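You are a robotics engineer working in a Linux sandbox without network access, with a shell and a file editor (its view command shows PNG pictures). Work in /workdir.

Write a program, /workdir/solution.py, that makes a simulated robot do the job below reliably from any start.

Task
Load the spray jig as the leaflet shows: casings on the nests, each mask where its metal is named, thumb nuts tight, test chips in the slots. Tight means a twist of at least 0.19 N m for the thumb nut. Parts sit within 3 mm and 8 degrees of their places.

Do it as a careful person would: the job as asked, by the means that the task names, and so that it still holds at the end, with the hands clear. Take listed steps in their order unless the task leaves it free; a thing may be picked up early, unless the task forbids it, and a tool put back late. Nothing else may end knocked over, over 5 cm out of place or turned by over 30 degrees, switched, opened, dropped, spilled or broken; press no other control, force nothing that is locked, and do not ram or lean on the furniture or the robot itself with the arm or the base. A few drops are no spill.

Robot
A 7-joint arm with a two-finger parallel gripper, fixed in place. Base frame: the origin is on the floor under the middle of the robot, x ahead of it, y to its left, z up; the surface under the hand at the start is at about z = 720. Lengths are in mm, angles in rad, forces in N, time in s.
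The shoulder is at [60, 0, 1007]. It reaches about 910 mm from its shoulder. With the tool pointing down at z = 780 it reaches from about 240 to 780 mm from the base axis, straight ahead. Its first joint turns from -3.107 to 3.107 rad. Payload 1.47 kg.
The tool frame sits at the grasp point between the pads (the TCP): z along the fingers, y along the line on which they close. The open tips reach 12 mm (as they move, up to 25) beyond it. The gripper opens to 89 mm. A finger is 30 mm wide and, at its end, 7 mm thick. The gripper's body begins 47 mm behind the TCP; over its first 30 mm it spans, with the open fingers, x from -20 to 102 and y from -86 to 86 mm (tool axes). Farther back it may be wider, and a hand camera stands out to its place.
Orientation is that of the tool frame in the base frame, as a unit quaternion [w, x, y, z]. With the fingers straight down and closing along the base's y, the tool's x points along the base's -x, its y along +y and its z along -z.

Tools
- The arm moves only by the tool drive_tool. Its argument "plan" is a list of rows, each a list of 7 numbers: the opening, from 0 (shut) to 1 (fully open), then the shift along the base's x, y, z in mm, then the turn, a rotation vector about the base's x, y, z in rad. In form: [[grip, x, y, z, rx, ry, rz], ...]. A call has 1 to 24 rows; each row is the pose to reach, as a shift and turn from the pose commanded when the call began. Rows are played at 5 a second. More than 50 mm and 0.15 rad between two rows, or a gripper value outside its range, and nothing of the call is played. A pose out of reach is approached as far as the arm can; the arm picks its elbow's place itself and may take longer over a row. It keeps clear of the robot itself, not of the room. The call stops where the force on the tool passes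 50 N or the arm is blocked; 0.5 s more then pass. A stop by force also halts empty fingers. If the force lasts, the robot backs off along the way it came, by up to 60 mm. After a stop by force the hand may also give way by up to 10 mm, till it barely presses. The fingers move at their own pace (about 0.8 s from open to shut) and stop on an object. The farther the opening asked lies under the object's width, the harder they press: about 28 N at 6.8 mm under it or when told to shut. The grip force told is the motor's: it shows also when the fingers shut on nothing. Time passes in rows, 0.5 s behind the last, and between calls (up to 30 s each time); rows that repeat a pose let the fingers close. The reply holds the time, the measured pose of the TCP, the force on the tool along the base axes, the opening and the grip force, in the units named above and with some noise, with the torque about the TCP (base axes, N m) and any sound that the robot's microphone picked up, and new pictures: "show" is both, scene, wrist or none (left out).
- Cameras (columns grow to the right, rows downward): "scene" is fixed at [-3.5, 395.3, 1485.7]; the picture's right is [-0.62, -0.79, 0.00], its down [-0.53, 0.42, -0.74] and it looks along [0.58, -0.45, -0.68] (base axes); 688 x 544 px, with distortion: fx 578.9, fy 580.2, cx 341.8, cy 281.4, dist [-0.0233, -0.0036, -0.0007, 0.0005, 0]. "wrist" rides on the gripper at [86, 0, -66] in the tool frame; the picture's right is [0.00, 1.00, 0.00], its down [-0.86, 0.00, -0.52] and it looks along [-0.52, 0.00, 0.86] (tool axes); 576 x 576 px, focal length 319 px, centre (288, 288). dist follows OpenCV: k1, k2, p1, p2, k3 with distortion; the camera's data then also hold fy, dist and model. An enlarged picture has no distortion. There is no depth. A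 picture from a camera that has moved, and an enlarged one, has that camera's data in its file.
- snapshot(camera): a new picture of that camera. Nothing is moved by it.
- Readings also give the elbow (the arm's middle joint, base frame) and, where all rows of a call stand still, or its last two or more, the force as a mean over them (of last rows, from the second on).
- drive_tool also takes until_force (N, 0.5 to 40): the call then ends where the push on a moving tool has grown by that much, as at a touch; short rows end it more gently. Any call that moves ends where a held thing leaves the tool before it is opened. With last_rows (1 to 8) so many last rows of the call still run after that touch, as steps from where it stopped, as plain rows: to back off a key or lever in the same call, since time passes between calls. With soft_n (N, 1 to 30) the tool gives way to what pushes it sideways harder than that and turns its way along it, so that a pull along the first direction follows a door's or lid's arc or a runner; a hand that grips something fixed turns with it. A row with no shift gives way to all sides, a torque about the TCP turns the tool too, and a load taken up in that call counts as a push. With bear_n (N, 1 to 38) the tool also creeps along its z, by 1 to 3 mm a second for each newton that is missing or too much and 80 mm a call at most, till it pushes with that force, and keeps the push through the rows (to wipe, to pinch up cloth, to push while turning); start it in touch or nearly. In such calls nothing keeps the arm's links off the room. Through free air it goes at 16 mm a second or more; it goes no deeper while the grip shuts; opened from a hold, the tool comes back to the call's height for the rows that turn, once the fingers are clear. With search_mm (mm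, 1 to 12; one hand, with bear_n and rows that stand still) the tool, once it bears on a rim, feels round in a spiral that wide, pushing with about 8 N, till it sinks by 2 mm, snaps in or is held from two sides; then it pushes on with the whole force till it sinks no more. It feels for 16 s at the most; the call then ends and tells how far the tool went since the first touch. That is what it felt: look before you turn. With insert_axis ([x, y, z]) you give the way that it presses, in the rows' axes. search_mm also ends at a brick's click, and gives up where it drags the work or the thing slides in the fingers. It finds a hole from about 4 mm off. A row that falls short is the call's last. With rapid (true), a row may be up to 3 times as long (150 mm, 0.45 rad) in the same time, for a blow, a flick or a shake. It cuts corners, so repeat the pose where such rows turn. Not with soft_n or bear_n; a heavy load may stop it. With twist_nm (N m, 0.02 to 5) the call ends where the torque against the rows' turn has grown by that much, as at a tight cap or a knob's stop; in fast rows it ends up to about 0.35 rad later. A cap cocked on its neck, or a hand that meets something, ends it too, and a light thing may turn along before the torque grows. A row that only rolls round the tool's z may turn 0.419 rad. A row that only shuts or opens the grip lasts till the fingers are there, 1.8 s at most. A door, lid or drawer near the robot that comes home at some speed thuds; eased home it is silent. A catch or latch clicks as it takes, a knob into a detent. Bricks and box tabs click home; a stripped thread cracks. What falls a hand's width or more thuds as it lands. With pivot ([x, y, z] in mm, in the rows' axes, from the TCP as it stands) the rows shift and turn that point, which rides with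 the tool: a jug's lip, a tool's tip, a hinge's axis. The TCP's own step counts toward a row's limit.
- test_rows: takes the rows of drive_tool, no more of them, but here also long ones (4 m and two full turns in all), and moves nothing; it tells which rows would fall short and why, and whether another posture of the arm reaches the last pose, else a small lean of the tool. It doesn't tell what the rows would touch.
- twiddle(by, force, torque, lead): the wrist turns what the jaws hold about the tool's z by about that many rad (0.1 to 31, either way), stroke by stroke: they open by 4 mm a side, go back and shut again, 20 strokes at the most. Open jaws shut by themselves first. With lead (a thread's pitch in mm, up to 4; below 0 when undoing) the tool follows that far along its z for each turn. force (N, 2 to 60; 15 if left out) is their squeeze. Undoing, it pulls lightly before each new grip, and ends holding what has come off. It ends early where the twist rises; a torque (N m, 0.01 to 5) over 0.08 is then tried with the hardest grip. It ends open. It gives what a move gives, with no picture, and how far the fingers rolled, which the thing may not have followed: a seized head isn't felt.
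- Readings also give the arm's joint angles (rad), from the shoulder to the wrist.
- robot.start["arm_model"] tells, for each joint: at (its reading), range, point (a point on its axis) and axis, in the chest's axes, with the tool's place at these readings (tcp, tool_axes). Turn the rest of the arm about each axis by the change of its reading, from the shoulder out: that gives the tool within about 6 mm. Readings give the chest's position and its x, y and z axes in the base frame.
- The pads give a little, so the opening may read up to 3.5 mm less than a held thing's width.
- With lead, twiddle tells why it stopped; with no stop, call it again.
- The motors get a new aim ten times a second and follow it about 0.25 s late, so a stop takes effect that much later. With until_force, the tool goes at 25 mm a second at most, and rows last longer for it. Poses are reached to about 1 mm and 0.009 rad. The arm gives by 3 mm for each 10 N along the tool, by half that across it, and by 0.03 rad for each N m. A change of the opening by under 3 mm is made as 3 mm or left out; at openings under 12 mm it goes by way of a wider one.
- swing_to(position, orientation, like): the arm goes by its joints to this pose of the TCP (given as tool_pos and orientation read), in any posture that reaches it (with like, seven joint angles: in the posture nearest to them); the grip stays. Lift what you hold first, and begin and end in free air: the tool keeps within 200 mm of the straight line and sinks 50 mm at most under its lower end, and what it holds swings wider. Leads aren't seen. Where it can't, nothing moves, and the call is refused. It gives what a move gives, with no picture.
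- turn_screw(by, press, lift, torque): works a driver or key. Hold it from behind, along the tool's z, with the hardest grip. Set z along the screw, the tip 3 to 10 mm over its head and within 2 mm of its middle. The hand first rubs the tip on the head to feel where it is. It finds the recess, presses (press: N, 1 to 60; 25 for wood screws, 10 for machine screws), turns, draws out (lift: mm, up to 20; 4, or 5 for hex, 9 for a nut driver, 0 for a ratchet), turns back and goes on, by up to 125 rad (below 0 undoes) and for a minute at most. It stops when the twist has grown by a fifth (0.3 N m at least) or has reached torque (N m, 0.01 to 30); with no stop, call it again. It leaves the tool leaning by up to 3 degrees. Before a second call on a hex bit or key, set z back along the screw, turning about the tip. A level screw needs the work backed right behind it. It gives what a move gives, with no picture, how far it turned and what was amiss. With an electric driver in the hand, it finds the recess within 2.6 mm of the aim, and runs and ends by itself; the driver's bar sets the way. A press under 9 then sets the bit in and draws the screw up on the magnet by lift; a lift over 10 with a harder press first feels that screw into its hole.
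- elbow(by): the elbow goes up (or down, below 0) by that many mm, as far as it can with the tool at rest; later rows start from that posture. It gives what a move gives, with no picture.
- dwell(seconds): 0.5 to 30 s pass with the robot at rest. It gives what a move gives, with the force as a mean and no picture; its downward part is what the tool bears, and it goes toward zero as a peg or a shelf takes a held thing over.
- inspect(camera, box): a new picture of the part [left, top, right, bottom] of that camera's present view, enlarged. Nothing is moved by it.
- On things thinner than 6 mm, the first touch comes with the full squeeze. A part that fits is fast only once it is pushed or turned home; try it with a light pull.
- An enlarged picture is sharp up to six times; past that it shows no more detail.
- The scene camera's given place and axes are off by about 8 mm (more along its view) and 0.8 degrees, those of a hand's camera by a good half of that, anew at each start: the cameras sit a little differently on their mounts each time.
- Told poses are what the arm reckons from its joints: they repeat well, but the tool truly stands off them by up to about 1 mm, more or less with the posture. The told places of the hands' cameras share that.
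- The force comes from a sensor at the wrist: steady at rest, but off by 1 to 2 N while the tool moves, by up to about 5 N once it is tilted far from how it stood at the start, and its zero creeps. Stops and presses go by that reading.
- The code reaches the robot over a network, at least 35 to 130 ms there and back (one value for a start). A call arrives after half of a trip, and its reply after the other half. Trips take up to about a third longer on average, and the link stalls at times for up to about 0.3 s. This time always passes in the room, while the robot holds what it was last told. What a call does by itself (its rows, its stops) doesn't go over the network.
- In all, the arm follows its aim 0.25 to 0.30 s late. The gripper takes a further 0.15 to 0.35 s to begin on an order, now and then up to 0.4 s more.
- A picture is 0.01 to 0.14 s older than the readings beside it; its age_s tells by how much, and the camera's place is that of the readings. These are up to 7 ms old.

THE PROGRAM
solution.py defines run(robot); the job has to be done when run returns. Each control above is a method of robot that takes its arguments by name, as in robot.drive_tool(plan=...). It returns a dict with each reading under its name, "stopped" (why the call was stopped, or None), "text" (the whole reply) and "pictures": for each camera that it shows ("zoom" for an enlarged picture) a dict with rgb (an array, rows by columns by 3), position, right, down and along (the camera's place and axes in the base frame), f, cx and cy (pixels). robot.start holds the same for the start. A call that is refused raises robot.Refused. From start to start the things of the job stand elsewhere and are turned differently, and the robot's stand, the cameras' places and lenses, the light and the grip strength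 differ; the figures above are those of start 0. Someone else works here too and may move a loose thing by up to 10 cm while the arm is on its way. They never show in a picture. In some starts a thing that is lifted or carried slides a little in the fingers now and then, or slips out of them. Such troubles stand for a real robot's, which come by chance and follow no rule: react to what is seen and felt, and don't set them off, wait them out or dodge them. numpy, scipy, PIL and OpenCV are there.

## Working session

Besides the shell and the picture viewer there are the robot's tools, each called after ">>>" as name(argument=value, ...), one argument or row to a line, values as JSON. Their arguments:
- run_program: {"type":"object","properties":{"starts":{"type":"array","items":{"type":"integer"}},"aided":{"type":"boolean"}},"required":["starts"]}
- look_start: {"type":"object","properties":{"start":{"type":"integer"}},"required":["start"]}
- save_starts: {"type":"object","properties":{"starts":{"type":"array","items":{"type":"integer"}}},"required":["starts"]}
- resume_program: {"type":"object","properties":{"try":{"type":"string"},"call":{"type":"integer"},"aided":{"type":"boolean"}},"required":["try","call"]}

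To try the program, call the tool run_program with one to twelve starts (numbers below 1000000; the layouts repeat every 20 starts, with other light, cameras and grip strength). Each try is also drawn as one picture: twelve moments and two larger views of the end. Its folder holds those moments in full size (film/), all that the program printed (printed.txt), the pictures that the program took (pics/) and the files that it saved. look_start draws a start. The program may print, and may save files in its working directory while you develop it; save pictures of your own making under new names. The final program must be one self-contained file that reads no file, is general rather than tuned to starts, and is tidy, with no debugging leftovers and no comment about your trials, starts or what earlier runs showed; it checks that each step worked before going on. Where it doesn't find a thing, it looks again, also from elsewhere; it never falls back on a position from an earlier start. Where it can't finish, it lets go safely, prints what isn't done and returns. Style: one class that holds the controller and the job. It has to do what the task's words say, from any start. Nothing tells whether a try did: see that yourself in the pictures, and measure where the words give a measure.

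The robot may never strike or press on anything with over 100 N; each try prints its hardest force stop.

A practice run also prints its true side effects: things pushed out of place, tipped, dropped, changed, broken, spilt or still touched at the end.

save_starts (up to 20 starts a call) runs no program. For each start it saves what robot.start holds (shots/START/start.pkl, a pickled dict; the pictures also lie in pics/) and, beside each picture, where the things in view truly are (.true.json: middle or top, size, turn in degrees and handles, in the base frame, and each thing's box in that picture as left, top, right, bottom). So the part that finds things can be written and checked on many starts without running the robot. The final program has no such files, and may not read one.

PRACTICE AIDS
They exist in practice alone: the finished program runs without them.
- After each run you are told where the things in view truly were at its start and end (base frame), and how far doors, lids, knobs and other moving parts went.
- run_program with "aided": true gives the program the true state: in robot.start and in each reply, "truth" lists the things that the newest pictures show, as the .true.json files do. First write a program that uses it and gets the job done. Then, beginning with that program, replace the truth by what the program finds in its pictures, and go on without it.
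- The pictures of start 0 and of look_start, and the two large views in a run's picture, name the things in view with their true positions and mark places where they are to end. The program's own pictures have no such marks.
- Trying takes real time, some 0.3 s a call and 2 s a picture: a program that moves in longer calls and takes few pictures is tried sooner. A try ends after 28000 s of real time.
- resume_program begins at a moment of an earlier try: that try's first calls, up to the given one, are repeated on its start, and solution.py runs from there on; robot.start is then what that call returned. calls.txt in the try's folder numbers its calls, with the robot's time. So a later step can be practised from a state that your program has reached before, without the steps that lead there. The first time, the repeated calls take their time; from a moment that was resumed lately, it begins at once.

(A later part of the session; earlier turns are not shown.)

```bash
cd /workdir; sed -n 381,760p work/ctl.py
```

```text
        height = self.height_map(6, but=self.held.part)
        load = apply(self.held.inside, self.held.part.kind.body)
        cloud = np.vstack([hand_points(self.held.width), load])
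        start = self.aim
        at, _ = self.blend(start, goal)

        def leg(first, last):
            count = int(max(norm((last - first)[:2, 3]) / 9, 10 * norm(turn_of(last @ inv(first))))) + 2
            way, _ = self.blend(first, last)
            tools = [way(share) for share in np.linspace(0, 1, count)]
            z = max(self.lowest(tool, cloud, height) for tool in tools) + 10
            stretch = self.stretch(np.array([nudged(tool, (z - tool[2, 3]) * Z) for tool in tools]))
            awkward = np.maximum(stretch - WRIST_REACH - 3, WRIST_NEAR - stretch).clip(0).max()
            drop = z + apply(last, cloud)[:, 2].min() - last[2, 3] - self.level
            clutter = np.mean([height(apply(tool, load)) > self.level + 5 for tool in tools])
            cost = (norm((last - first)[:2, 3]) + 15) * (1 + (drop / 15) ** 2 + 30 * clutter)
            return SimpleNamespace(end=last, z=z, cost=cost + 1e4 * awkward)

        def detours(middle, share):
            return [nudged(at(share), (middle - at(share))[:3, 3] + offset)
                    for radius in (55, 90, 130, 170) for offset in arc((0, 0), radius, 0, 0, 315, 8)]

        routes = [[leg(start, goal)]]
        exits = sorted((leg(start, via) for via in detours(start, 0.1)), key=lambda way: way.cost)[:6]
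        for last in sorted((SimpleNamespace(via=via, way=leg(via, goal)) for via in detours(goal, 1)),
                           key=lambda entry: entry.way.cost)[:6]:
            routes.append([leg(start, last.via), last.way])
            routes += [[first, leg(first.end, last.via), last.way] for first in exits]
        for way in min(routes, key=lambda route: sum(way.cost for way in route)):
            for end, step in ((self.aim, 12), (way.end, 28)):
                self.move(nudged(end, (way.z - end[2, 3]) * Z), step)
        self.move(nudged(goal, (self.lowest(goal, cloud, height) + 8 - goal[2, 3]) * Z), 12)

    # ------------------------------------------------------------ looking

    @staticmethod
    def told_camera(picture):
        return frame(picture["position"], np.array(picture["down"]), np.array(picture["along"]))

    def look(self, box=None):
        """A picture from the hand, or an enlarged part of it; the hand itself is blanked out."""
        if box is None:
            picture = self.robot.snapshot(camera="wrist")["pictures"]["wrist"]
        else:
            picture = self.robot.inspect(camera="wrist", box=box)["pictures"]["zoom"]
        view = make_view(picture, self.tool @ self.mount)
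        view.tool = self.tool
        hand = hand_solids(self.reading["opening"] - 2)
        return without(view, [apply(self.tool, solid) for solid in hand])

    def viewpoint(self, point, distance, heading=0.0, lean=0.3):
        """The tool's pose for looking at a point, or the nearest to it within reach."""
        tool = hand_pose((0, 0, 0), heading, lean)
        gaze = (tool @ self.mount)[:3, :3] @ unit(np.array([0, -0.24, 1]))
        tool[:3, 3] = point - distance * gaze - (tool @ self.mount)[:3, 3]
        tool[2, 3] = max(tool[2, 3], self.level + 100)
        if self.stretch(tool) < WRIST_NEAR and lean > -0.3:
            return self.viewpoint(point, distance, heading, lean - 0.05)
        while self.stretch(tool) > WRIST_REACH - 10:
            tool[:3, 3] += 5 * unit(self.shoulder - tool[:3, 3]) * (1, 1, 0)
        return tool

    def look_at(self, point, distance, heading=0.0, lean=0.3):
        self.travel(self.viewpoint(point, distance, heading, lean))
        return self.look()

    def mat_in(self, views):
        """The corners of the rectangle round the mat's green in these views."""
        points = []
        for view in views:
            green = cv2.morphologyEx(greens(view) * view.clear, cv2.MORPH_OPEN, np.ones((5, 5), np.uint8))
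            count, labels, stats, _ = cv2.connectedComponentsWithStats(green)
            areas = stats[:, cv2.CC_STAT_AREA] * (np.arange(count) > 0)
            rows, columns = np.nonzero((areas > max(0.15 * areas.max(), 500))[labels])
            points.append(onto_level(view, np.column_stack([columns, rows]), self.level))
        points = np.vstack(points)[:, :2].astype(np.float32)
        points = points[norm(points, axis=1) < 1100]
        if len(points) < 500:
            return None
        return np.column_stack([cv2.boxPoints(cv2.minAreaRect(points)), np.full(4, self.level)])

    def find_mat(self):
        picture = self.robot.start["pictures"]["scene"]
        self.mat = self.mat_in([make_view(picture, self.told_camera(picture))])
        if self.mat is None:
            # Take what lies within reach ahead, and let the hand's camera go over it.
            self.mat = rectangle((self.shoulder[0] + 520, 0), 200, 430, self.level)
        self.jaws(FULL_OPENING)
        self.drive(self.rows_to(self.viewpoint(self.mat.mean(axis=0), 330), 40))

    def overview(self, shift=(0, 0, 0), lean=0.3):
        """Pictures from high over the mat, from one end of it to the other."""
        length = max((self.mat[1] - self.mat[0], self.mat[2] - self.mat[1]), key=norm)
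        spots = [self.mat.mean(axis=0) + share * length + shift for share in (-0.29, 0, 0.29)]
        if norm(spots[0] - self.aim[:3, 3]) > norm(spots[-1] - self.aim[:3, 3]):
            spots.reverse()
        if self.opening < FULL_OPENING:
            self.jaws(FULL_OPENING)
        return [self.look_at(spot, 330, lean=lean) for spot in spots]

    def find_jig(self):
        """Find the jig, and use it to measure how the hand's camera truly sits on its mount."""
        for shift in (0 * X, -70 * X, 40 * X):
            views = self.overview(shift)
            best = SimpleNamespace(score=0)
            for view, rise in product(views, (-20, 0, 20)):
                spot = onto_level(view, view.centre * (1, 0.76), self.level + rise)[0]
                _, guess = scan(view, JIG, [pose(spot, yaw * Z) for yaw in np.arange(0, np.pi, 0.06)], 150)[0]
                for turn in spins(2):
                    found, score = refine([view], JIG, guess @ turn, (10, 10, 15, 0.01, 0.01, 0.05), 6)
                    if score > best.score:
                        best = SimpleNamespace(score=score, pose=frame(found[:3, 3], found[:3, 1], Z), view=view)
            if best.score > 0.7 and self.calibrate(best.pose, best.view):
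                for view in views:
                    view.camera = view.tool @ self.mount
                self.mat = self.mat_in(views)
                return
        raise RuntimeError("the jig was not found")

    def calibrate(self, jig, first_view):
        views = [first_view] + [self.look_at(jig[:3, 3], 215, heading, lean)
                                for heading, lean in ((-1.4, 0), (0, 0.55), (0, -0.2), (1.4, 0))]
        mount = self.mount

        def placing(index, values):
            camera = views[index].tool @ mount @ pose(values[4:7], values[7:])
            return inv(camera) @ nudged(jig, values[:3], values[3] * Z)

        for reach in (14, 6, 2):
            values, score = adjust(views, JIG, placing, (10, 10, 15, 0.03, 6, 6, 6, 0.012, 0.012, 0.012), reach)
            jig, mount = nudged(jig, values[:3], values[3] * Z), mount @ pose(values[4:7], values[7:])
        if score < 0.75:
            return False
        self.mount, self.level = mount, jig[2, 3]
        self.jig = SimpleNamespace(kind=JIG, pose=jig)
        first_view.camera = first_view.tool @ mount
        self.lay_out_seats(first_view)
        return True

    def lay_out_seats(self, view):
        """Each station's label has the colour of the metal that it names."""
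        labels = [colour_of(view, [apply(self.jig.pose, rectangle((LABEL_X, y), 5, 24, 10.2))]) for y in STATIONS]
        masks = min(permutations(MASKS), key=lambda order: sum(
            norm(label[1:] - mask.colour[1:3]) for label, mask in zip(labels, order)))
        for y, mask in zip(STATIONS, masks):
            self.seats += [make_seat(CASING, self.jig, turn @ pose((28, y * turn[1, 1], 22)), 10.5) for turn in spins(2)]
            self.seats += [make_seat(mask, self.jig, pose((0, y, 21)), 19),
                           make_seat(NUT, self.jig, pose((0, y, 46)), 1.5)]
        self.seats += [make_seat(CHIP, self.jig, pose((0, y, 32)), 13.7) for y in SLOTS]

    def follow(self, base, view):
        """Bring the pose of the jig or the holder, and of what sits on it, up to date."""
        view = without(view, self.part_solids())
        fits = [refine([view], base.kind, nudged(base.pose, shift), (1.5, 1.5, 0.3, 0, 0, 0.008), 2.5)
                for shift in (0 * X, *arc((0, 0), 3, 0, 0, 300, 6))]
        found, score = max(fits, key=lambda fit: fit[1] - 0.01 * norm((fit[0] - base.pose)[:3, 3]))
        if score < 0.45:
            return
        for part in self.parts:
            if part.seat and part.seat.base is base:
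                part.pose = found @ inv(base.pose) @ part.pose
        base.pose = found

    def candidates(self, view, kind, guesses, spacing=50):
        """Spots in the view where the thing's colour and outline show: (score, pose), best first."""
        alike = cv2.blur((colour_gap(colours(view), kind.colour) < 2) * view.clear.astype(np.float32), (13, 13))
        alike = cv2.dilate(alike, np.ones((spacing, spacing), np.uint8))
        found = []
        for spot in lattice(self.mat.min(axis=0) - (100, 75, 0), self.mat.max(axis=0) + (25, 75, 0), spacing):
            if sample(alike, project(view, spot)[None, None], cv2.BORDER_CONSTANT)[0, 0] > 0.4:
                score, guess = scan(view, kind, [nudged(guess, spot) for guess in guesses], 0.58 * spacing)[0]
                if score > 0.45 and colour_gap(colour_of(view, [apply(guess, kind.points)]), kind.colour) < 2.6:
                    found.append((score, guess))
        return sorted(found, key=lambda entry: -entry[0])

    def is_new(self, kind, found):
        """Whether a thing could stand so without being inside one that is known."""
        cores = [apply(inv(found), thing.pose[:3, 3]) for thing in (self.holder, *self.parts) if thing]
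        return all(np.any(np.abs(core) > kind.points.max(axis=0) + 2) for core in cores)

    def find_upright(self, views, kind, count):
        """Poses of up to count things of a kind that stand upright beside the jig."""
        guesses = [resting(kind, -Z, yaw, 0 * Z) for yaw in yaws(kind)]
        entries = [(score, guess, view) for view in views for score, guess in self.candidates(view, kind, guesses)]
        poses = []
        for score, guess, view in sorted(entries, key=lambda entry: -entry[0]):
            if len(poses) == count or score < 0.68 or self.over_jig(guess) or not self.is_new(kind, guess):
                continue
            if all(norm((guess - other)[:3, 3]) > 22 for other in poses):
                found, score = refine([view], kind, guess, (5, 5, 0, 0, 0, 0.15), 4)
                if score > 0.7:
                    poses.append(found)
        return poses

    def lacking(self, kind):
        return sum(seat.kind is kind for seat in self.seats) - sum(part.kind is kind for part in self.parts)

    def take_stock(self):
        """Find anew every part that is not on the jig; look from elsewhere while any is lacking."""
        self.parts = [part for part in self.parts if self.is_loaded(part) or part.inspected]
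        for shift, lean in ((0 * X, 0.3), (-110 * X, 0.3), (50 * X, 0.55)):
            views = self.overview(shift, lean)
            self.find_jig_again(views[1])
            self.find_holder(views)
            for kind in (*MASKS, CASING, NUT):
                if self.lacking(kind):
                    for found in self.find_upright(views, kind, self.lacking(kind)):
                        self.add_part(kind, found)
            for kind in (*MASKS, CASING, NUT, CHIP):
                if self.lacking(kind):
                    self.search_odd(views, kind)
                for y in (-100, 0, 100):
                    if self.lacking(kind) and self.mishaps:
                        self.search_near(kind, apply(self.jig.pose, y * Y))
            if not any(self.lacking(seat.kind) for seat in self.seats):
                # The first pictures, less the parts, tell later on what only looks like a part.
                self.bare = self.bare or [without(view, self.part_solids()) for view in views]
                return

    def find_jig_again(self, view):
        """Catch up with a jig that has been pushed farther than following it allows for."""
        view = without(view, self.part_solids())
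        spread = (5, 5, 0, 0, 0, 0.05)
        before = refine([view], JIG, self.jig.pose, spread, 4)
        _, guess = scan(view, JIG, [nudged(self.jig.pose, turn=yaw * Z) for yaw in np.arange(-0.9, 0.9, 0.05)], 110)[0]
        found, score = max(before, refine([view], JIG, guess, spread, 6), key=lambda entry: entry[1])
        if score > 0.5:
            for part in self.parts:
                if self.is_loaded(part):
                    part.pose = found @ inv(self.jig.pose) @ part.pose
            self.jig.pose = found

    def find_holder(self, views):
        """Find the chips' holder, and see which of its slots have a chip."""
        if not self.holder:
            for found in self.find_upright(views, HOLDER, 1):
                self.holder = SimpleNamespace(kind=HOLDER, pose=found)
                self.holder_seats = [make_seat(CHIP, self.holder, pose((x, 0, 14)), 15) for x in (-25, 25)]
        empty = [seat for seat in self.holder_seats if not self.part_on(seat)]
        if empty and self.lacking(CHIP):
            view = self.look_at(self.holder.pose[:3, 3], 190, lean=-0.15)
            self.follow(self.holder, view)
            for seat in empty:
                found, score = refine([view], CHIP_HEAD, pose_of(seat), (1, 1, 0, 0, 0, 0.03), 2)
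                if score > 0.62 and self.lacking(CHIP):
                    self.add_part(CHIP, found, seat)

    def add_part(self, kind, found, seat=None, inspected=False):
        self.parts.append(SimpleNamespace(kind=kind, pose=found, seat=seat, inspected=inspected))

    def among_known(self, view, kind):
        """The view for seeking one more part of a kind: blind to the others of that kind, to the
        edges of all known things and to what these hide."""
        view = without(view, [solid for part in self.parts if part.kind is kind for solid in solids_of(part)])
        view.ground = self.height_map(-2)
        for thing in self.things():
            points, _ = outline(thing.kind, apply(inv(thing.pose), view.camera[:3, 3]), 0.8)
            points = apply(thing.pose, points)
            for uv in np.clip(project(view, points[in_sight(view, points)]), -9, 4000):
                cv2.circle(view.clear, uv.round().astype(int).tolist(), 2, 0, -1)
        return view

    def search_odd(self, views, kind):
        """Look for parts that lie askew, upside down or on top of something."""
        guesses = all_ways(kind, 5 * Z)[::5]
        entries = [entry for view in views
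                   for entry in self.candidates(self.among_known(view, kind), kind, guesses, 70)]
        tried = []
        for _, guess in sorted(entries, key=lambda entry: -entry[0]):
            spot = guess[:3, 3]
            if self.lacking(kind) and len(tried) < 3 and self.is_new(kind, guess) and all(
                    norm(spot - other) > 45 for other in tried):
                tried.append(spot)
                self.search_near(kind, spot)

    def search_near(self, kind, spot):
        """Look at a spot from three sides for a part that lies any way. Tells if it was found."""
        spot = np.array([spot[0], spot[1], self.level + 10])
        if self.opening < FULL_OPENING:
            self.jaws(FULL_OPENING)
        ahead = np.arctan2(spot[1], spot[0])
        views = [self.look_at(spot, 190, ahead + heading, lean)
                 for heading, lean in ((-1.1, 0), (1.1, 0), (0, 0.45))]
        self.follow(self.jig, views[-1])
        views = [self.among_known(view, kind) for view in views]
        for seat in self.seats + self.holder_seats:
            if seat.kind is kind and not self.part_on(seat) and norm(pose_of(seat)[:2, 3] - spot[:2]) < SEARCH_REACH:
                start = nudged(pose_of(seat), -THREAD_RUN / 2 * (kind is NUT) * Z)
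                found, score = refine(views, CHIP_HEAD if kind is CHIP else kind, start,
                                      (3, 3, 3, 0.1, 0.1, 0.1), 4)
                if score > 0.52 and self.is_seated(kind, found, seat):
                    self.add_part(kind, found, seat)
                    seat.done = kind is not NUT
                    return True
        found = self.identify(views, kind, spot)
        if found is not None:
            self.add_part(kind, self.laid_to_rest(views, kind, found), inspected=True)
        return found is not None

    def laid_to_rest(self, views, kind, found):
        """The pose made level, if the part lies just about level on what is under it."""
        if kind is NUT and abs(found[2, 2]) < 0.95:
            # Of all the frames that fit a lying nut, take the one whose x points down.
            found = frame(found[:3, 3], np.cross(Z, found[:3, 2]), found[:3, 2])
        down = max((X, Y, Z, -X, -Y, -Z), key=lambda down: -found[2, :3] @ down)
        level = nudged(found, turn=np.cross(found[:3, :3] @ down, -Z))
        points = apply(level, kind.points)
        gap = points[:, 2].min() - self.height_map(0)(level[:3, 3])
        if -found[2, :3] @ down < np.cos(0.25) or abs(gap) > 3.5:
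            return found
        level, score = refine(views, kind, nudged(level, -gap * Z), (3, 3, 0, 0, 0, 0.1), 2)
        return level if score > refine(views, kind, found, (1, 1, 0, 0, 0, 0.01), 1)[1] - 0.12 else found

    def identify(self, views, kind, spot):
        """The pose of a part near the spot that all the views bear out, or None."""
        guesses, ground, support = all_ways(kind, spot), views[0].ground, self.height_map(2)

        def sunk_in(view, guess):
            slides = np.arange(-80, 30, 1.5)[:, None] * unit((guess - view.camera)[:3, 3])
            points = apply(guess, kind.points) + slides[:, None]
            return nudged(guess, slides[np.argmax((points[..., 2] < ground(points)).any(axis=1))])

        def fitted(found):
            for span in (6, 2.5, 1.5):
                found, score = refine(views, kind, found, (5, 5, 5, 0.3, 0.3, 0.3), span)
            # It neither sinks in nor floats, has the right colour and was not there from the first.
            points, body = apply(found, kind.points), apply(found, kind.body)
            unrest = max((ground(points) - points[:, 2]).max(), (body[:, 2] - support(body)).min())
            colour = np.median([colour_of(view, [points]) for view in views], axis=0)
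            before = max([refine([view], kind, found, (1, 1, 0, 0, 0, 0.02), 1.5)[1] for view in self.bare] + [0])
            score -= 0.04 * max(unrest - 2, 0) + (colour_gap(colour, kind.colour) > 3) + max(before - 0.45, 0)
            return SimpleNamespace(pose=found, score=score, merit=evidence(views, kind, found, score))

        trials = [sunk_in(view, guess) for view in views
                  for _, guess in scan(view, kind, guesses, SEARCH_REACH)[:40]]
        trials.sort(key=lambda trial: -sum(scan(view, kind, [trial], 5)[0][0] for view in views))
        fits = sorted(map(fitted, trials[:20]), key=lambda fit: -fit.score)
        # Turned over, or by a third, a part may look much the same.
        for turns in (spins(3)[1:], [TURNED_OVER]):
            fits += [fitted(sunk_in(views[-1], fit.pose @ turn)) for fit in fits[:3] for turn in turns]
            fits.sort(key=lambda fit: -fit.score)
        best = max(fits, key=lambda fit: fit.merit)
        # In the open a part shows all of its outline; against the jig some of it is lost.
        needed = 0.68 if self.over_jig(best.pose, kind.radius) else kind.sure
        return best.pose if fits[0].score > needed else None

    def is_seated(self, kind, found, seat):
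        wanted = pose_of(seat)
        if kind is NUT:
            # A nut may be anywhere along its thread.
            wanted = nudged(wanted, np.clip(found[2, 3] - wanted[2, 3], -THREAD_RUN, 0) * Z)
        distance, turn = misfit(kind, found, wanted)
        return distance < 2.5 and turn < 0.13

    def sits(self, part, view):
        """Whether the view shows the part in its seat."""
        kind = CHIP_HEAD if part.kind is CHIP else part.kind
        above = [solid for other in self.parts if other is not part and other.pose[2, 3] > part.pose[2, 3] + 5
                 for solid in solids_of(other)]
        found, score = refine([without(view, above)], kind, part.pose, (2, 2, 0.7, 0.04, 0.04, 0.1), 3)
        return score > 0.55 and self.is_seated(part.kind, found, part.seat)

    def see_in_hand(self):
        """Measure how the held part lies in the fingers. Tells whether that succeeded."""
        held = self.held
        kind, expected = held.part.kind, self.tool @ held.inside
        wrist = self.robot.start["pictures"]["wrist"]
        uv = project(make_view(wrist, self.tool @ self.mount), apply(expected, kind.points))
        half = int(min(np.ptp(uv, axis=0).max() / 2 + 30, 280))
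        middle = np.clip((uv.min(axis=0) + uv.max(axis=0)) / 2, half, wrist["rgb"].shape[0] - half).astype(int)
        view = self.look([int(edge) for edge in (*(middle - half), *(middle + half))])
        across, along = self.tool[:3, 1], self.tool[:3, 2]
        guesses = [nudged(expected, slide * along, turn * across)
                   for slide in (0, 4, 8, -4) for turn in np.arange(-0.75, 0.8, 0.15)]
        starts = [expected] + [guess for _, guess in scan(view, kind, guesses, 9, along)[:4]]
        # A chip's long edges lie flush with the pads; other parts may rock a little.
        spread = np.array([2, 1, 2, 0 if kind is CHIP else 0.03, 0.08, 0.05])
        axes = frame(apply(expected, held.centre), across, across * across[2] - Z)
        fits = [refine([view], kind, start, spread, 2, axes) for start in starts]
        best = int(np.argmax([score + 0.05 * (index == 0) for index, (_, score) in enumerate(fits)]))
```

```bash
cd /workdir; sed -n 761,1100p work/ctl.py; cat work/harness.py; cat work/mk.sh work/ev.sh work/res.sh; cat work/lib.py
```

```text
        found, score = fits[best]
        # A small part's size tells little of its distance, so a small level shift is not believed.
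        shift = apply(inv(axes) @ found, held.centre)[0]
        if (kind is NUT or kind is CHIP) and abs(shift) < 2.5:
            ray = found[:3, 3] - view.camera[:3, 3]
            start = nudged(found, -shift * ray / (ray @ axes[:3, 0]))
            axes[:3, 3] = apply(start, held.centre)
            found, _ = refine([view], kind, start, spread * (0, 1, 1, 1, 1, 1), 1.5, axes)
        if score > 0.5:
            held.inside = inv(self.tool) @ found
        held.part.pose = self.tool @ held.inside
        return score > 0.5

    # ------------------------------------------------------------ planning

    def free_spots(self, part, count=4):
        """Spots on the mat with room for the part and the hand, the handiest first."""
        low, high, edge = self.mat.min(axis=0), self.mat.max(axis=0), np.array([35, 35, 0])
        spots, around = lattice(low + edge, high - edge, 12), lattice(low - edge, high + edge, 6)
        taken = around[self.height_map(2, but=part)(around) > self.level + 1]
        room = KDTree(taken).query(spots)[0] - part.kind.radius
        span = norm(spots[:, :2] - self.shoulder[:2], axis=1)
        cost = norm(spots - part.pose[:3, 3], axis=1) + 4 * (np.abs(span - 560) - 60).clip(0)
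        cost += 4 * (70 - room).clip(0) + 40 * (30 - room).clip(0)
        chosen = []
        for spot in spots[np.argsort(cost)]:
            if len(chosen) < count and all(norm(spot - other) > 90 for other in chosen):
                chosen.append(spot * (1, 1, 0) + self.level * Z)
        return chosen

    def stopovers(self, part):
        """Places where a part may be set down to be gripped anew, grouped as its rests are."""
        kind, spots = part.kind, self.free_spots(part)
        groups = [[make_goal(make_seat(kind, None, resting(kind, down, yaw, spot)), np.eye(4),
                             0.3 * rank + 1.2 * (np.abs(down).max() < 0.99))
                   for rank, spot in enumerate(spots) for down in downs
                   for yaw in np.arange(12) * np.pi / 6] for downs in kind.rests]
        groups[0] += [make_goal(seat, turn) for seat in self.holder_seats
                      if kind is CHIP and not self.part_on(seat) for turn in kind.turns]
        return groups

    def plan(self, part, seats):
        """The easiest grip on a part that also serves for putting it on a seat, or on the way to one."""
        final = [make_goal(seat, turn, -norm(pose_of(seat)[:2, 3]) / 500)
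                 for seat in seats for turn in part.kind.turns]
        groups = [final, *self.stopovers(part)]
        for limit, (rank, goals) in product(PLAN_LIMITS, enumerate(groups)):
            plan = self.best_plan(part, part.pose, goals, limit, sum(groups[:rank], []))
            if plan:
                return plan
        self.push_clear(part)
        self.lose(part, f"the {part.kind.name} had to be pushed clear to be gripped")

    def best_plan(self, part, start, goals, limit, onward=None):
        """The easiest way, costing less than the limit, to take a part from the pose start to one
        of the goals, or None. With onward, there has to be a way from that goal to one of these."""
        holds = holds_on(part.kind, start)
        if not (holds and goals):
            return None
        picks = np.array([tool for _, tool in holds])
        puts = np.array([goal.pose @ inv(start) for goal in goals])[None] @ picks[:, None]
        extras = 0.05 * np.abs(wrapped(heading_of(puts) - heading_of(picks)[:, None]))
        extras += [goal.cost for goal in goals] + self.random.uniform(0, 0.02 * self.mishaps, extras.shape)
        extras += [[(norm(hold.centre[:2]) / 28) ** 2] for hold, _ in holds]
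        screwed = np.array([goal.seat.kind is NUT and goal.seat.base is self.jig for goal in goals])
        extras[screwed & (puts[..., 2, 2] > -np.cos(0.045))] = np.inf
        rolled = np.array([on_its_nose(part.kind, goal.pose) for goal in goals])
        extras[rolled & (np.abs(puts[..., 2, 1]) > 0.12)] = np.inf
        costs = self.strain(picks)[:, None] + self.strain(puts) + extras
        height = self.height_map(2, but=part)
        # A chip may lie flat, and is then taken with the finger tips pressed to the ground.
        gap = -0.8 if part.kind is CHIP else 1.7

        @lru_cache(None)
        def bites_at(pick):
            return clear_bites(bites(*holds[pick], start), holds[pick][0].width, picks[pick], height, gap)

        @lru_cache(None)
        def leads_on(goal):
            # The way on needs cost to spare, as the part will not lie quite as planned.
            return not onward or rolled[goal] or self.best_plan(part, goals[goal].pose, onward, limit - 0.7)

        best, least = None, limit
        for pick, goal in zip(*np.unravel_index(np.argsort(costs, axis=None), costs.shape)):
            if costs[pick, goal] >= least:
                break
            hold, ends = holds[pick][0], np.array([picks[pick], puts[pick, goal]])
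            usable = [bite for bite in bites_at(pick) if not (screwed[goal] and bite.shift[0])]
            for bite in clear_bites(usable, hold.width, ends[1], height, abs(gap))[:1]:
                cost = extras[pick, goal] + bite.cost + self.strain(ends @ pose(bite.shift)).sum()
                if cost < least and leads_on(goal):
                    least = cost
                    best = SimpleNamespace(width=hold.width, centre=hold.centre, goal=goals[goal], cost=cost,
                                           inside=inv(ends[0] @ pose(bite.shift)) @ start)
        return best

    # ------------------------------------------------------------ picking and putting

    def pick(self, part, plan):
        tool = part.pose @ inv(plan.inside)
        back = unit(Z - tool[:3, 1] * tool[2, 1])
        self.opening = plan.width + ROOM_TO_GRIP
        self.travel(nudged(tool, 42 * back))
        self.see_again(part, self.look())
        tool = part.pose @ inv(plan.inside)
        self.move(nudged(tool, 30 * back))
        self.feel_to(nudged(tool, 5 * back), 5)
        # A flat part is taken with the finger tips down on what it lies on.
        beyond = 2.5 if np.ptp(apply(part.pose, part.kind.points)[:, 2]) < 7 else 0
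        if self.feel_to(nudged(tool, -beyond * back)) > beyond + 2.5:
            self.lose(part, f"the fingers met something beside the {part.kind.name}")
        self.jaws(plan.width - 9)
        if abs(self.reading["opening"] - plan.width + 0.5) > 3:
            self.jaws(plan.width + ROOM_TO_GRIP)
            self.lose(part, f"the fingers did not close on the {part.kind.name}")
        inside = inv(self.tool) @ part.pose
        inside[1, 3] = plan.inside[1, 3]
        self.held = SimpleNamespace(part=part, width=plan.width, centre=plan.centre, inside=inside)
        part.seat = None
        if part.kind is NUT and min(part.pose[2, 2], -tool[2, 2]) > 0.99:
            self.grip_narrowest(plan.width)
        if self.feel_to(nudged(self.aim, 8 * Z), force=9) > 5 and self.reading["stopped"]:
            self.held = None
            self.lose(part, f"the {part.kind.name} is stuck")

    def grip_narrowest(self, width):
        """A knurl is not quite round, and sits steadiest in the jaws where it is narrowest."""
        height, cloud = self.height_map(2, but=self.held.part), hand_points(width + ROOM_TO_GRIP)
        for _ in range(2):
            turned = nudged(self.aim, turn=0.26 * Z)
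            if self.reading["opening"] < width - 1.4 or self.lowest(turned, cloud, height) > turned[2, 3]:
                return
            self.jaws(width + ROOM_TO_GRIP)
            self.move(turned)
            self.jaws(width - 9)

    def push_clear(self, part):
        """With the shut fingers, push a part that cannot be gripped along the freest way."""
        height, cloud = self.height_map(1, but=part), hand_points(0)
        centre, points = part.pose[:3, 3], apply(part.pose, part.kind.points)
        core = centre + (points - centre) * (0.7, 0.7, 1)
        crowded, refuge = self.height_map(part.kind.radius + 15, but=part), self.free_spots(part, 1)[0]
        options = []
        for angle, turn in product(heading_of(self.jig.pose) + np.arange(16) * np.pi / 8, range(4)):
            way = towards(angle)
            behind = ((centre - points) @ way).max() + (7 if turn % 2 else 15) + 5
            steps = np.arange(20, 130, 5)
            crowding = np.abs(crowded(centre + steps[:, None] * way) - self.level)
            length = steps[np.argmin(crowding + steps / 20)]
            tool = hand_pose(centre - behind * way, angle + turn * np.pi / 2, 0)
            z = max(self.lowest(nudged(tool, step * way), cloud, height) for step in range(0, length + 6, 5))
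            tool[2, 3] = max(z + 1.5, points[:, 2].min() + 1 + reach_of_tips(0))
            bite = points[:, 2].max() - tool[2, 3] + reach_of_tips(0)
            snag = max((height(core + step * way) - points[:, 2].min()).max() for step in range(10, length, 5))
            cost = self.strain(tool) + self.strain(nudged(tool, length * way)) + length / 100
            cost += max(snag, 0) / 2 + max(6 - bite, 0) + 20 * (bite < 1.5) + crowding.min() / 10
            cost += norm(centre + length * way - refuge) / 100 + self.random.uniform(0, 0.5 * self.mishaps)
            options.append((cost, tool, (length + 5) * way))
        cost, tool, shift = min(options, key=lambda option: option[0])
        if np.isfinite(cost):
            self.opening = 0.0
            self.travel(nudged(tool, 40 * Z))
            self.feel_to(tool, 4)
            start = self.tool
            self.feel_to(nudged(self.aim, shift), 4, force=8)
            # It is sought part of the way along, as it may have been left behind.
            part.pose = nudged(part.pose, 0.65 * (self.tool - start)[:3, 3])
            self.move(nudged(self.aim, -3 * unit(shift)))

    def see_again(self, part, view):
        """Measure a part from close by, and notice if it or one beside it has been moved."""
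        kind = CHIP_HEAD if part.seat and part.kind is CHIP else part.kind
        guesses = [nudged(part.pose, turn=yaw * Z) for yaw in (0, -0.12, 0.12)]
        _, guess = scan(view, kind, guesses, 4)[0]
        fits = [refine([view], kind, start, (3, 3, 0, 0, 0, 0.1), 2) for start in (part.pose, guess)]
        found, score = max(fits, key=lambda entry: entry[1])
        if score < (0.5 if part.inspected or part.seat else 0.75):
            self.lose(part, f"the {part.kind.name} is not as it was")
        if not (part.inspected or part.seat) and self.mishaps:
            turned = refine([view], kind, found @ TURNED_OVER, (3, 3, 0, 0, 0, 0.1), 2)
            better = evidence([view], kind, *turned) > evidence([view], kind, found, score)
            if score < 0.87 or (better and turned[1] > 0.85):
                self.lose(part, f"the {part.kind.name} may be upside down")
        part.pose = found
        for other in self.parts:
            inside = sample(view.clear, project(view, apply(other.pose, other.kind.points))[None], cv2.BORDER_CONSTANT)
            if not other.seat and other is not part and inside.all() and scan(view, other.kind, [other.pose], 4)[0][0] < 0.3:
                self.lose(other, f"a {other.kind.name} has been moved")

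    def put(self, seat, turn):
        """Carry the held part to a seat, lower it in by feel, let go and see that it sits."""
        held, part = self.held, self.held.part
        self.carry(pose_of(seat) @ turn @ inv(held.inside))
        hover = self.aim
        for offset in SEARCH_PATTERN:
            seen = self.see_in_hand()
            if seat.base:
                self.follow(seat.base, self.look())
            tool = pose_of(seat) @ turn @ inv(held.inside)
            tool = nudged(tool, apply(pose(turn=heading_of(tool) * Z), (*offset, 0)))
            if seat.base and not (seen and self.can_seat(seat, tool)):
                raise RuntimeError(f"the {part.kind.name} has shifted in the fingers")
            self.move(nudged(tool, max(hover[2, 3] - tool[2, 3], seat.depth + 6) * Z), 12)
            if self.lower_in(seat, tool) or not seat.base:
                break
            self.move(nudged(self.aim, (hover[2, 3] - self.aim[2, 3]) * Z), 8)
        else:
            raise RuntimeError(f"the {part.kind.name} does not go into its place")
        if on_its_nose(part.kind, pose_of(seat)):
            self.roll_over()
        part.pose, part.seat, part.inspected = pose_of(seat) @ turn, seat if seat.base else None, False
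        self.held, seat.done = None, part.kind is not NUT
        if part.kind is NUT and part.seat:
            self.screw_down(part)
            return
        self.let_go(held.width)
        if not part.seat:
            self.lose(part, f"the {part.kind.name} was set down to be gripped anew")
        if not self.sits(part, self.look()):
            self.lose(part, f"the {part.kind.name} does not sit right")

    def can_seat(self, seat, tool):
        """Whether the hand fits in, with the part as it now lies in the fingers."""
        held = self.held
        lowest = self.lowest(tool, hand_points(held.width + ROOM_TO_GRIP), self.height_map(0, but=held.part))
        return np.isfinite(self.strain(tool)) and lowest < tool[2, 3] + 0.25 * seat.depth

    def lower_in(self, seat, tool):
        """Lower the held part by feel. Tells whether it went all the way into its seat."""
        home = tool[2, 3] + max(0.25 * seat.depth, 2.5)
        self.feel_to(nudged(tool, (seat.depth + 3) * Z), 5)
        self.feel_to(nudged(tool, -2.5 * Z), 0.7 if seat.kind is NUT else 1.5)
        if home < self.tool[2, 3] < tool[2, 3] + seat.depth - 1.5:
            self.drive([self.aim] * 8, soft_n=1, bear_n=8)
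            self.drive([self.aim] * 4, bear_n=2.5)
        if self.tool[2, 3] > home:
            return False
        return seat.kind is not NUT or not seat.base or self.catch_thread(pose_of(seat))

    def roll_over(self):
        """Right a casing that was picked up upside down and now stands on its nose. Pressed on
        the mat and drawn towards its open side, it pivots between the pads."""
        self.jaws(self.held.width - 4)
        start, placed = self.aim, self.tool @ self.held.inside
        pivot = pose(apply(placed, self.held.centre))
        way, upright = -unit(placed[:3, 2] * (1, 1, 0)), np.cross(start[:3, 2], -Z)
        rows = []
        for share in np.linspace(-0.2, 1, 18).clip(0):
            sink = 4 + 20 * max(share - 0.6, 0)
            rows.append(nudged(pivot, 40 * share * way - sink * Z, share * upright) @ inv(pivot) @ start)
        self.drive(rows)

    def let_go(self, width):
        self.jaws(width + ROOM_TO_GRIP)
        self.move(nudged(self.aim, 45 * unit(Z - self.aim[:3, 1] * self.aim[2, 1])), 15)

    def set_aside(self):
        """Set the held part down on a free spot, as nearly upright as the hand can manage."""
        held, part = self.held, self.held.part
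        part.pose = self.tool @ held.inside
        height, cloud = self.height_map(2, but=part), hand_points(held.width + ROOM_TO_GRIP)
        as_it_is = nudged(self.tool, (self.free_spots(part, 1)[0] - part.pose[:3, 3]) * (1, 1, 0))
        options = [(30.0, as_it_is)]
        for rank, goals in enumerate(self.stopovers(part)):
            for goal in goals:
                tool = goal.pose @ inv(held.inside)
                if np.isfinite(self.strain(tool)) and not (goal.seat.base or on_its_nose(part.kind, goal.pose)):
                    fall = max(self.lowest(tool, cloud, height) - tool[2, 3], 0)
                    options.append((fall + self.strain(tool) + goal.cost + 8 * rank, tool))
        _, tool = min(options, key=lambda option: option[0])
        try:
            self.carry(tool)
        except RuntimeError:
            # If the arm cannot get there, the part is lowered where it is.
            if not self.held:
                raise
        fall = apply(self.tool @ held.inside, part.kind.points)[:, 2].min() - self.level
        self.feel_to(nudged(self.aim, -(fall + MAT_THICKNESS + 4) * Z))
        part.pose = self.tool @ held.inside
        self.parts = [other for other in self.parts if other is not part]
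        self.held, self.astray = None, part
        self.let_go(held.width)

    # ------------------------------------------------------------ the thumb nuts

    def catch_thread(self, stud):
        """Press the nut on its stud and start it. A light pull tells whether it has caught."""
        self.drive([self.aim] * 5, soft_n=1, bear_n=4)
        self.drive([stud @ pose(turn=-angle * Z) @ inv(stud) @ self.aim for angle in np.arange(1, 9) / 10],
                   soft_n=1, bear_n=4)
        caught = self.feel_to(nudged(self.aim, 5 * Z), 0.6, force=8) > 3
        if not caught:
            self.move(stud @ pose(turn=0.8 * Z) @ inv(stud) @ self.aim)
        return caught

    def screw_down(self, part):
        """Run a nut down its stud and tighten it."""
        height = pose_of(part.seat)[2, 3] - THREAD_RUN + reach_of_tips(NUT_WIDTH)
        tool = hand_pose((*part.pose[:2, 3], height), self.bearing(part.pose), 0)
        self.jaws(NUT_WIDTH + ROOM_TO_GRIP)
        if norm((self.tool - tool)[:2, 3]) > 15 or self.tool[2, 3] > height + 20:
            self.travel(nudged(tool, 30 * Z))
            self.feel_to(tool, 4)
            if self.reading["stopped"]:
                self.lose(part, "the fingers met something beside the thumb nut")
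        twists = list(FINAL_TWISTS)
        for _ in range(4 + len(twists)):
            self.move(hand_pose(tool[:3, 3], heading_of(self.aim), 0), 5)
            self.reading = self.robot.twiddle(by=25, torque=0.15, lead=1.0)
            self.aim, self.opening = self.tool, self.reading["opening"]
            if self.opening < NUT_WIDTH - 5 or not twists:
                break
            if self.reading["stopped"]:
                self.move(nudged(tool, (self.aim - tool)[:3, 3] * (1, 1, 0)), 5)
                if self.tighten(twists.pop(0)):
                    self.let_go(NUT_WIDTH)
                    part.pose = nudged(pose_of(part.seat), -THREAD_RUN * Z)
                    part.seat.done = self.sits(part, self.look())
                    break
        if not part.seat.done:
            self.lose(part, "the thumb nut did not screw down")

    def tighten(self, twist):
        """Turn the nut on slowly with the hardest grip. Tells whether it resisted with this
        twist twice, each time from a fresh grip."""
        for _ in range(2):
            self.jaws(0)
            gripped = abs(self.reading["opening"] - NUT_WIDTH) < 4
            if gripped:
                self.drive([nudged(self.aim, turn=-0.04 * row * Z) for row in range(1, 21)], twist_nm=twist)
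            resisted = gripped and "torque" in (self.reading["stopped"] or "")
            self.jaws(NUT_WIDTH + ROOM_TO_GRIP)
            if not resisted:
                return False
        return True


def run(robot):
    JigLoader(robot).run()


# ======== DEV HARNESS
import pickle, time, traceback, sys, os
np.set_printoptions(precision=2, suppress=True, linewidth=200)
_LOG = open('log.txt', 'w'); _META = []
def _pp(T): return np.r_[T[:3, 3], np.degrees(Rotation.from_matrix(T[:3, :3]).as_euler('xyz'))].round(1)
def _log(*a): _LOG.write(' '.join(str(x) for x in a) + '\n'); _LOG.flush()
_print = print
def print(*a):
    _log('##', *a)
    if not (globals().get('QUIET') and str(a[0]).startswith('Trying')): _print(*a)
_FITS = []
_refine = refine
def refine(views, kind, start, spread, reach=2.5, axes=None):
    r = _refine(views, kind, start, spread, reach, axes); _FITS.append((kind.name, start, r[0], r[1], [getattr(v, 'n', None) for v in views])); return r
_EV = []; _EP = []; _evidence = evidence
def evidence(views, kind, placed, score): _EV.append(float(score)); _EP.append(placed); return _evidence(views, kind, placed, score)
def _wrap(name, after):
    f = getattr(JigLoader, name)
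    def g(self, *a, **k):
        n = len(_FITS); before = self.held.inside.copy() if self.held else None
        try: r = f(self, *a, **k)
        except Exception as e:
            if not isinstance(e, (RuntimeError, KeyboardInterrupt, _R.Refused)) and not getattr(e, 'logged', 0): _log(traceback.format_exc()); _print(traceback.format_exc()[-300:]); e.logged = 1
            if name == 'see_again': _log('  see_again failed', [round(x[3], 2) for x in _FITS[n:]])
            raise
        msg = after(self, a, r, _FITS[n:], before)
        if msg is not None: _log(f'{self.reading["clock"]:.0f}/{_R.n} {name}', *msg)
        return r
    setattr(JigLoader, name, g)
def _d(a, b): return np.r_[(b - a)[:3, 3], np.degrees(turn_of(b @ inv(a)))].round(2)
def _sc(F): return np.array([x[3] for x in F])
_wrap('drive', lambda s, a, r, F, b: None if r or s.reading['stopped'] else ('SHORT', _d(a[0][-1], s.tool), s.reading['joint angles'], s.reading['contact_force'], s.reading['text'][:160].replace('\n', ' | ')))
_wrap('check_jig', lambda s, a, r, F, b: (s.reading['joint angles'],))

_wrap('catch_thread', lambda s, a, r, F, b: (r, _d(a[0], s.tool), s.reading['contact_force']))
_wrap('push_clear', lambda s, a, r, F, b: (_pp(a[0].pose), _pp(s.tool)))
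_wrap('calibrate', lambda s, a, r, F, b: (r, s.jig and _pp(s.jig.pose), _pp(s.mount), [x.kind.name[:3] for x in s.seats if 'mask' in x.kind.name]))
_wrap('take_stock', lambda s, a, r, F, b: (*['%s:%.0f,%.0f,%.0f' % (p.kind.name[:3], *_pp(p.pose)[[0, 1, 5]]) for p in s.parts if not s.is_loaded(p)], _sc(F[:20])))
_wrap('plan', lambda s, a, r, F, b: (a[0].kind.name, _pp(a[0].pose), '->', _pp(r.goal.pose), 'c %.1f' % r.cost, r.width, r.centre, 'in', r.inside[:3, 3].round(1), 'head/lean', [(round(float(heading_of(T)), 2), round(float(np.arcsin(T[2, 0])), 2)) for T in (a[0].pose @ inv(r.inside), r.goal.pose @ inv(r.inside))]))
_wrap('see_again', lambda s, a, r, F, b: (_d(F[0][1], a[0].pose), _sc(F)))
_wrap('pick', lambda s, a, r, F, b: ('op', s.reading['opening'], s.reading['gripper_force'], 'err', _d(a[1].inside, s.held.inside)))
_wrap('see_in_hand', lambda s, a, r, F, b: (_d(b, s.held.inside), _sc(F)))
_wrap('follow', lambda s, a, r, F, b: (_d(F[0][1], a[0].pose), _sc(F)[[0, _sc(F).argmax()]]))
_wrap('sits', lambda s, a, r, F, b: (r, _d(F[0][1], F[0][2]), _sc(F)))
_wrap('feel_to', lambda s, a, r, F, b: (_d(a[0], s.tool)[:3], s.reading['contact_force']) if s.reading['stopped'] else None)
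_wrap('identify', lambda s, a, r, F, b: (a[1].name, a[2].round(), None if r is None else _pp(r), np.array(sorted({round(x, 2) for x in _EV[-29:]})[::-1][:6])))
_wrap('lower_in', lambda s, a, r, F, b: (r, _d(a[1], s.tool)[:3], s.reading['contact_force']))
_wrap('laid_to_rest', lambda s, a, r, F, b: (_pp(r), _sc(F)))
_wrap('search_near', lambda s, a, r, F, b: (a[0].name, r, r and (_pp(s.parts[-1].pose), s.parts[-1].seat is not None)))
_wrap('tighten', lambda s, a, r, F, b: (r, _pp(s.tool), s.reading['opening']))
_wrap('roll_over', lambda s, a, r, F, b: (_pp(s.tool), s.reading['contact_force'], s.reading['opening'], s.reading['joint angles']))
_wrap('set_aside', lambda s, a, r, F, b: (_pp(s.astray.pose),))
def _look(s, a, r, F, b):
    r.n = _R.n; _META.append(dict(n=_R.n, tool=s.tool, camera=r.camera, f=r.f, centre=r.centre, opening=s.reading['opening'], zoom=bool(a), parts=[(p.kind.name, p.pose) for p in s.parts], jig=s.jig and s.jig.pose))
_wrap('look', _look)
class _Robot:
    def __init__(s, r): s.r = r; s.n = 0; s.q = None; s.start = r.start; s.Refused = r.Refused
    def __getattr__(s, name):
        def call(**k):
            try: r = getattr(s.r, name)(**k)
            except s.Refused as e: _log('REFUSED', name, s.q, e); raise
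            s.n += 1
            if name == 'swing_to': _log(f'{r["clock"]:.0f}/{s.n} swing', s.q, '->', r['joint angles'])
            s.q = r.get('joint angles')
            if name == 'twiddle': _log(f'{r["clock"]:.0f}/{s.n} twiddle', r['tool_pos'], r.get('fingers rolled'), r.get('strokes'), r['contact_force'], 'q7', r['joint angles'][6], 'op', r['opening'], r['stopped'])
            elif 'twist_nm' in k: _log('  twist', k['twist_nm'], r['opening'], r['gripper_force'], r['ft_torque'][2], (r['stopped'] or '')[:70])
            elif r.get('stopped') and 'until_force' not in k: _log('STOP', r['tool_pos'], r['contact_force'], r['stopped'])
            if 'sound' in r and r['sound']: _log('sound', r['sound'])
            return r
        return call
_KINDS = {k.name: k for k in (CASING, *MASKS, NUT, CHIP, HOLDER, JIG)}
class _P(pickle.Pickler):
    def persistent_id(s, o): return next((n for n, k in _KINDS.items() if k is o), None)
class _U(pickle.Unpickler):
    def persistent_load(s, n): return _KINDS[n]
def _saving(name):
    f = getattr(JigLoader, name)
    def g(self, *a):
        _P(open(f'state{_R.n}.pkl', 'wb')).dump({k: v for k, v in vars(self).items() if k not in ('robot', 'reading', 'bare') and not callable(v)}); _log('@', _R.n, name)
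        return f(self, *a)
    setattr(JigLoader, name, g)
_saving('transfer'); _saving('recover')
def run(robot):
    global _R
    _R = _Robot(robot); t = time.process_time()
    if 'STATE' in globals():
        import io, base64
        j = JigLoader.__new__(JigLoader); vars(j).update(_U(io.BytesIO(base64.b64decode(STATE))).load()); j.bare = []; j.robot = _R; _R.n = STATE_N; j.reading = robot.start
        _R.start = _R.drive_tool(plan=[[min(j.opening / 89, 1), 0, 0, 0, 0, 0, 0]], show='wrist'); j.reading = _R.start; j.find_mat = j.find_jig = lambda: None
        def once(): del j.take_stock
        j.take_stock = once
    else: j = JigLoader(_R)
    if 'HOOK' in globals(): HOOK(j)
    j.run(); _log('cpu', round(time.process_time() - t))
    pickle.dump((_META, _FITS), open('meta.pkl', 'wb'))
cd /workdir; cat work/vis.py work/ctl.py work/harness.py $1 > solution.py; python3 -c "
import os; os.chdir('/tmp'); import runpy; runpy.run_path('/workdir/solution.py')"
for d in "$@"; do echo "== $d"; grep -E "FORCED|##|roll_over|push_clear|SHORT|STOP|swing|set_aside|REFUSED|identify.*None|plan.*c [2-9]|lower_in False" runs/$d/log.txt | sed 's/  */ /g; s/Trying again: //' | cut -c1-${W:-190}; done
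# usage: res.sh RUN CALL [extra]
cd /workdir; python3 -c "
import base64; print('STATE_N = $2\nSTATE =', repr(base64.b64encode(open('runs/$1/state$2.pkl','rb').read())))" > work/_state.py; [ -n "$3" ] && cat $3 >> work/_state.py; sh work/mk.sh work/_state.py
import os, sys, pickle, glob, time, importlib.util, numpy as np, cv2
os.system('cd /workdir; cat work/vis.py work/ctl.py work/harness.py > /tmp/sol_dev.py')
os.chdir('/tmp'); sys.path.insert(0, '/tmp'); import sol_dev as S; os.chdir('/workdir')
from sol_dev import *
import builtins; print = builtins.print
S._R = SimpleNamespace(n=0, Refused=KeyError)
def state(run, n):
    j = JigLoader.__new__(JigLoader); vars(j).update(S._U(open(f'runs/{run}/state{n}.pkl', 'rb')).load()); j.reading = {'clock': 0}
    return j
def metas(run):
    d = 'runs/' + run; meta, fits = pickle.load(open(f'{d}/meta.pkl', 'rb'))
    fs = sorted(glob.glob(d + '/pics/*.png'), key=lambda f: int(os.path.basename(f).split('_')[0]))[2:]
    for m, f in zip(meta, fs[-len(meta):]): m['file'] = f
    return {m['n']: m for m in meta}
def getview(m):
    rgb = cv2.imread(m['file'])[:, :, ::-1]
    v = make_view(dict(rgb=rgb, f=m['f'], cx=m['centre'][0] + .5, cy=m['centre'][1] + .5), m['camera']); v.tool = m['tool']
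    return without(v, [apply(m['tool'], s) for s in hand_solids(m['opening'] - 2)])
pp = S._pp; K = S._KINDS
```

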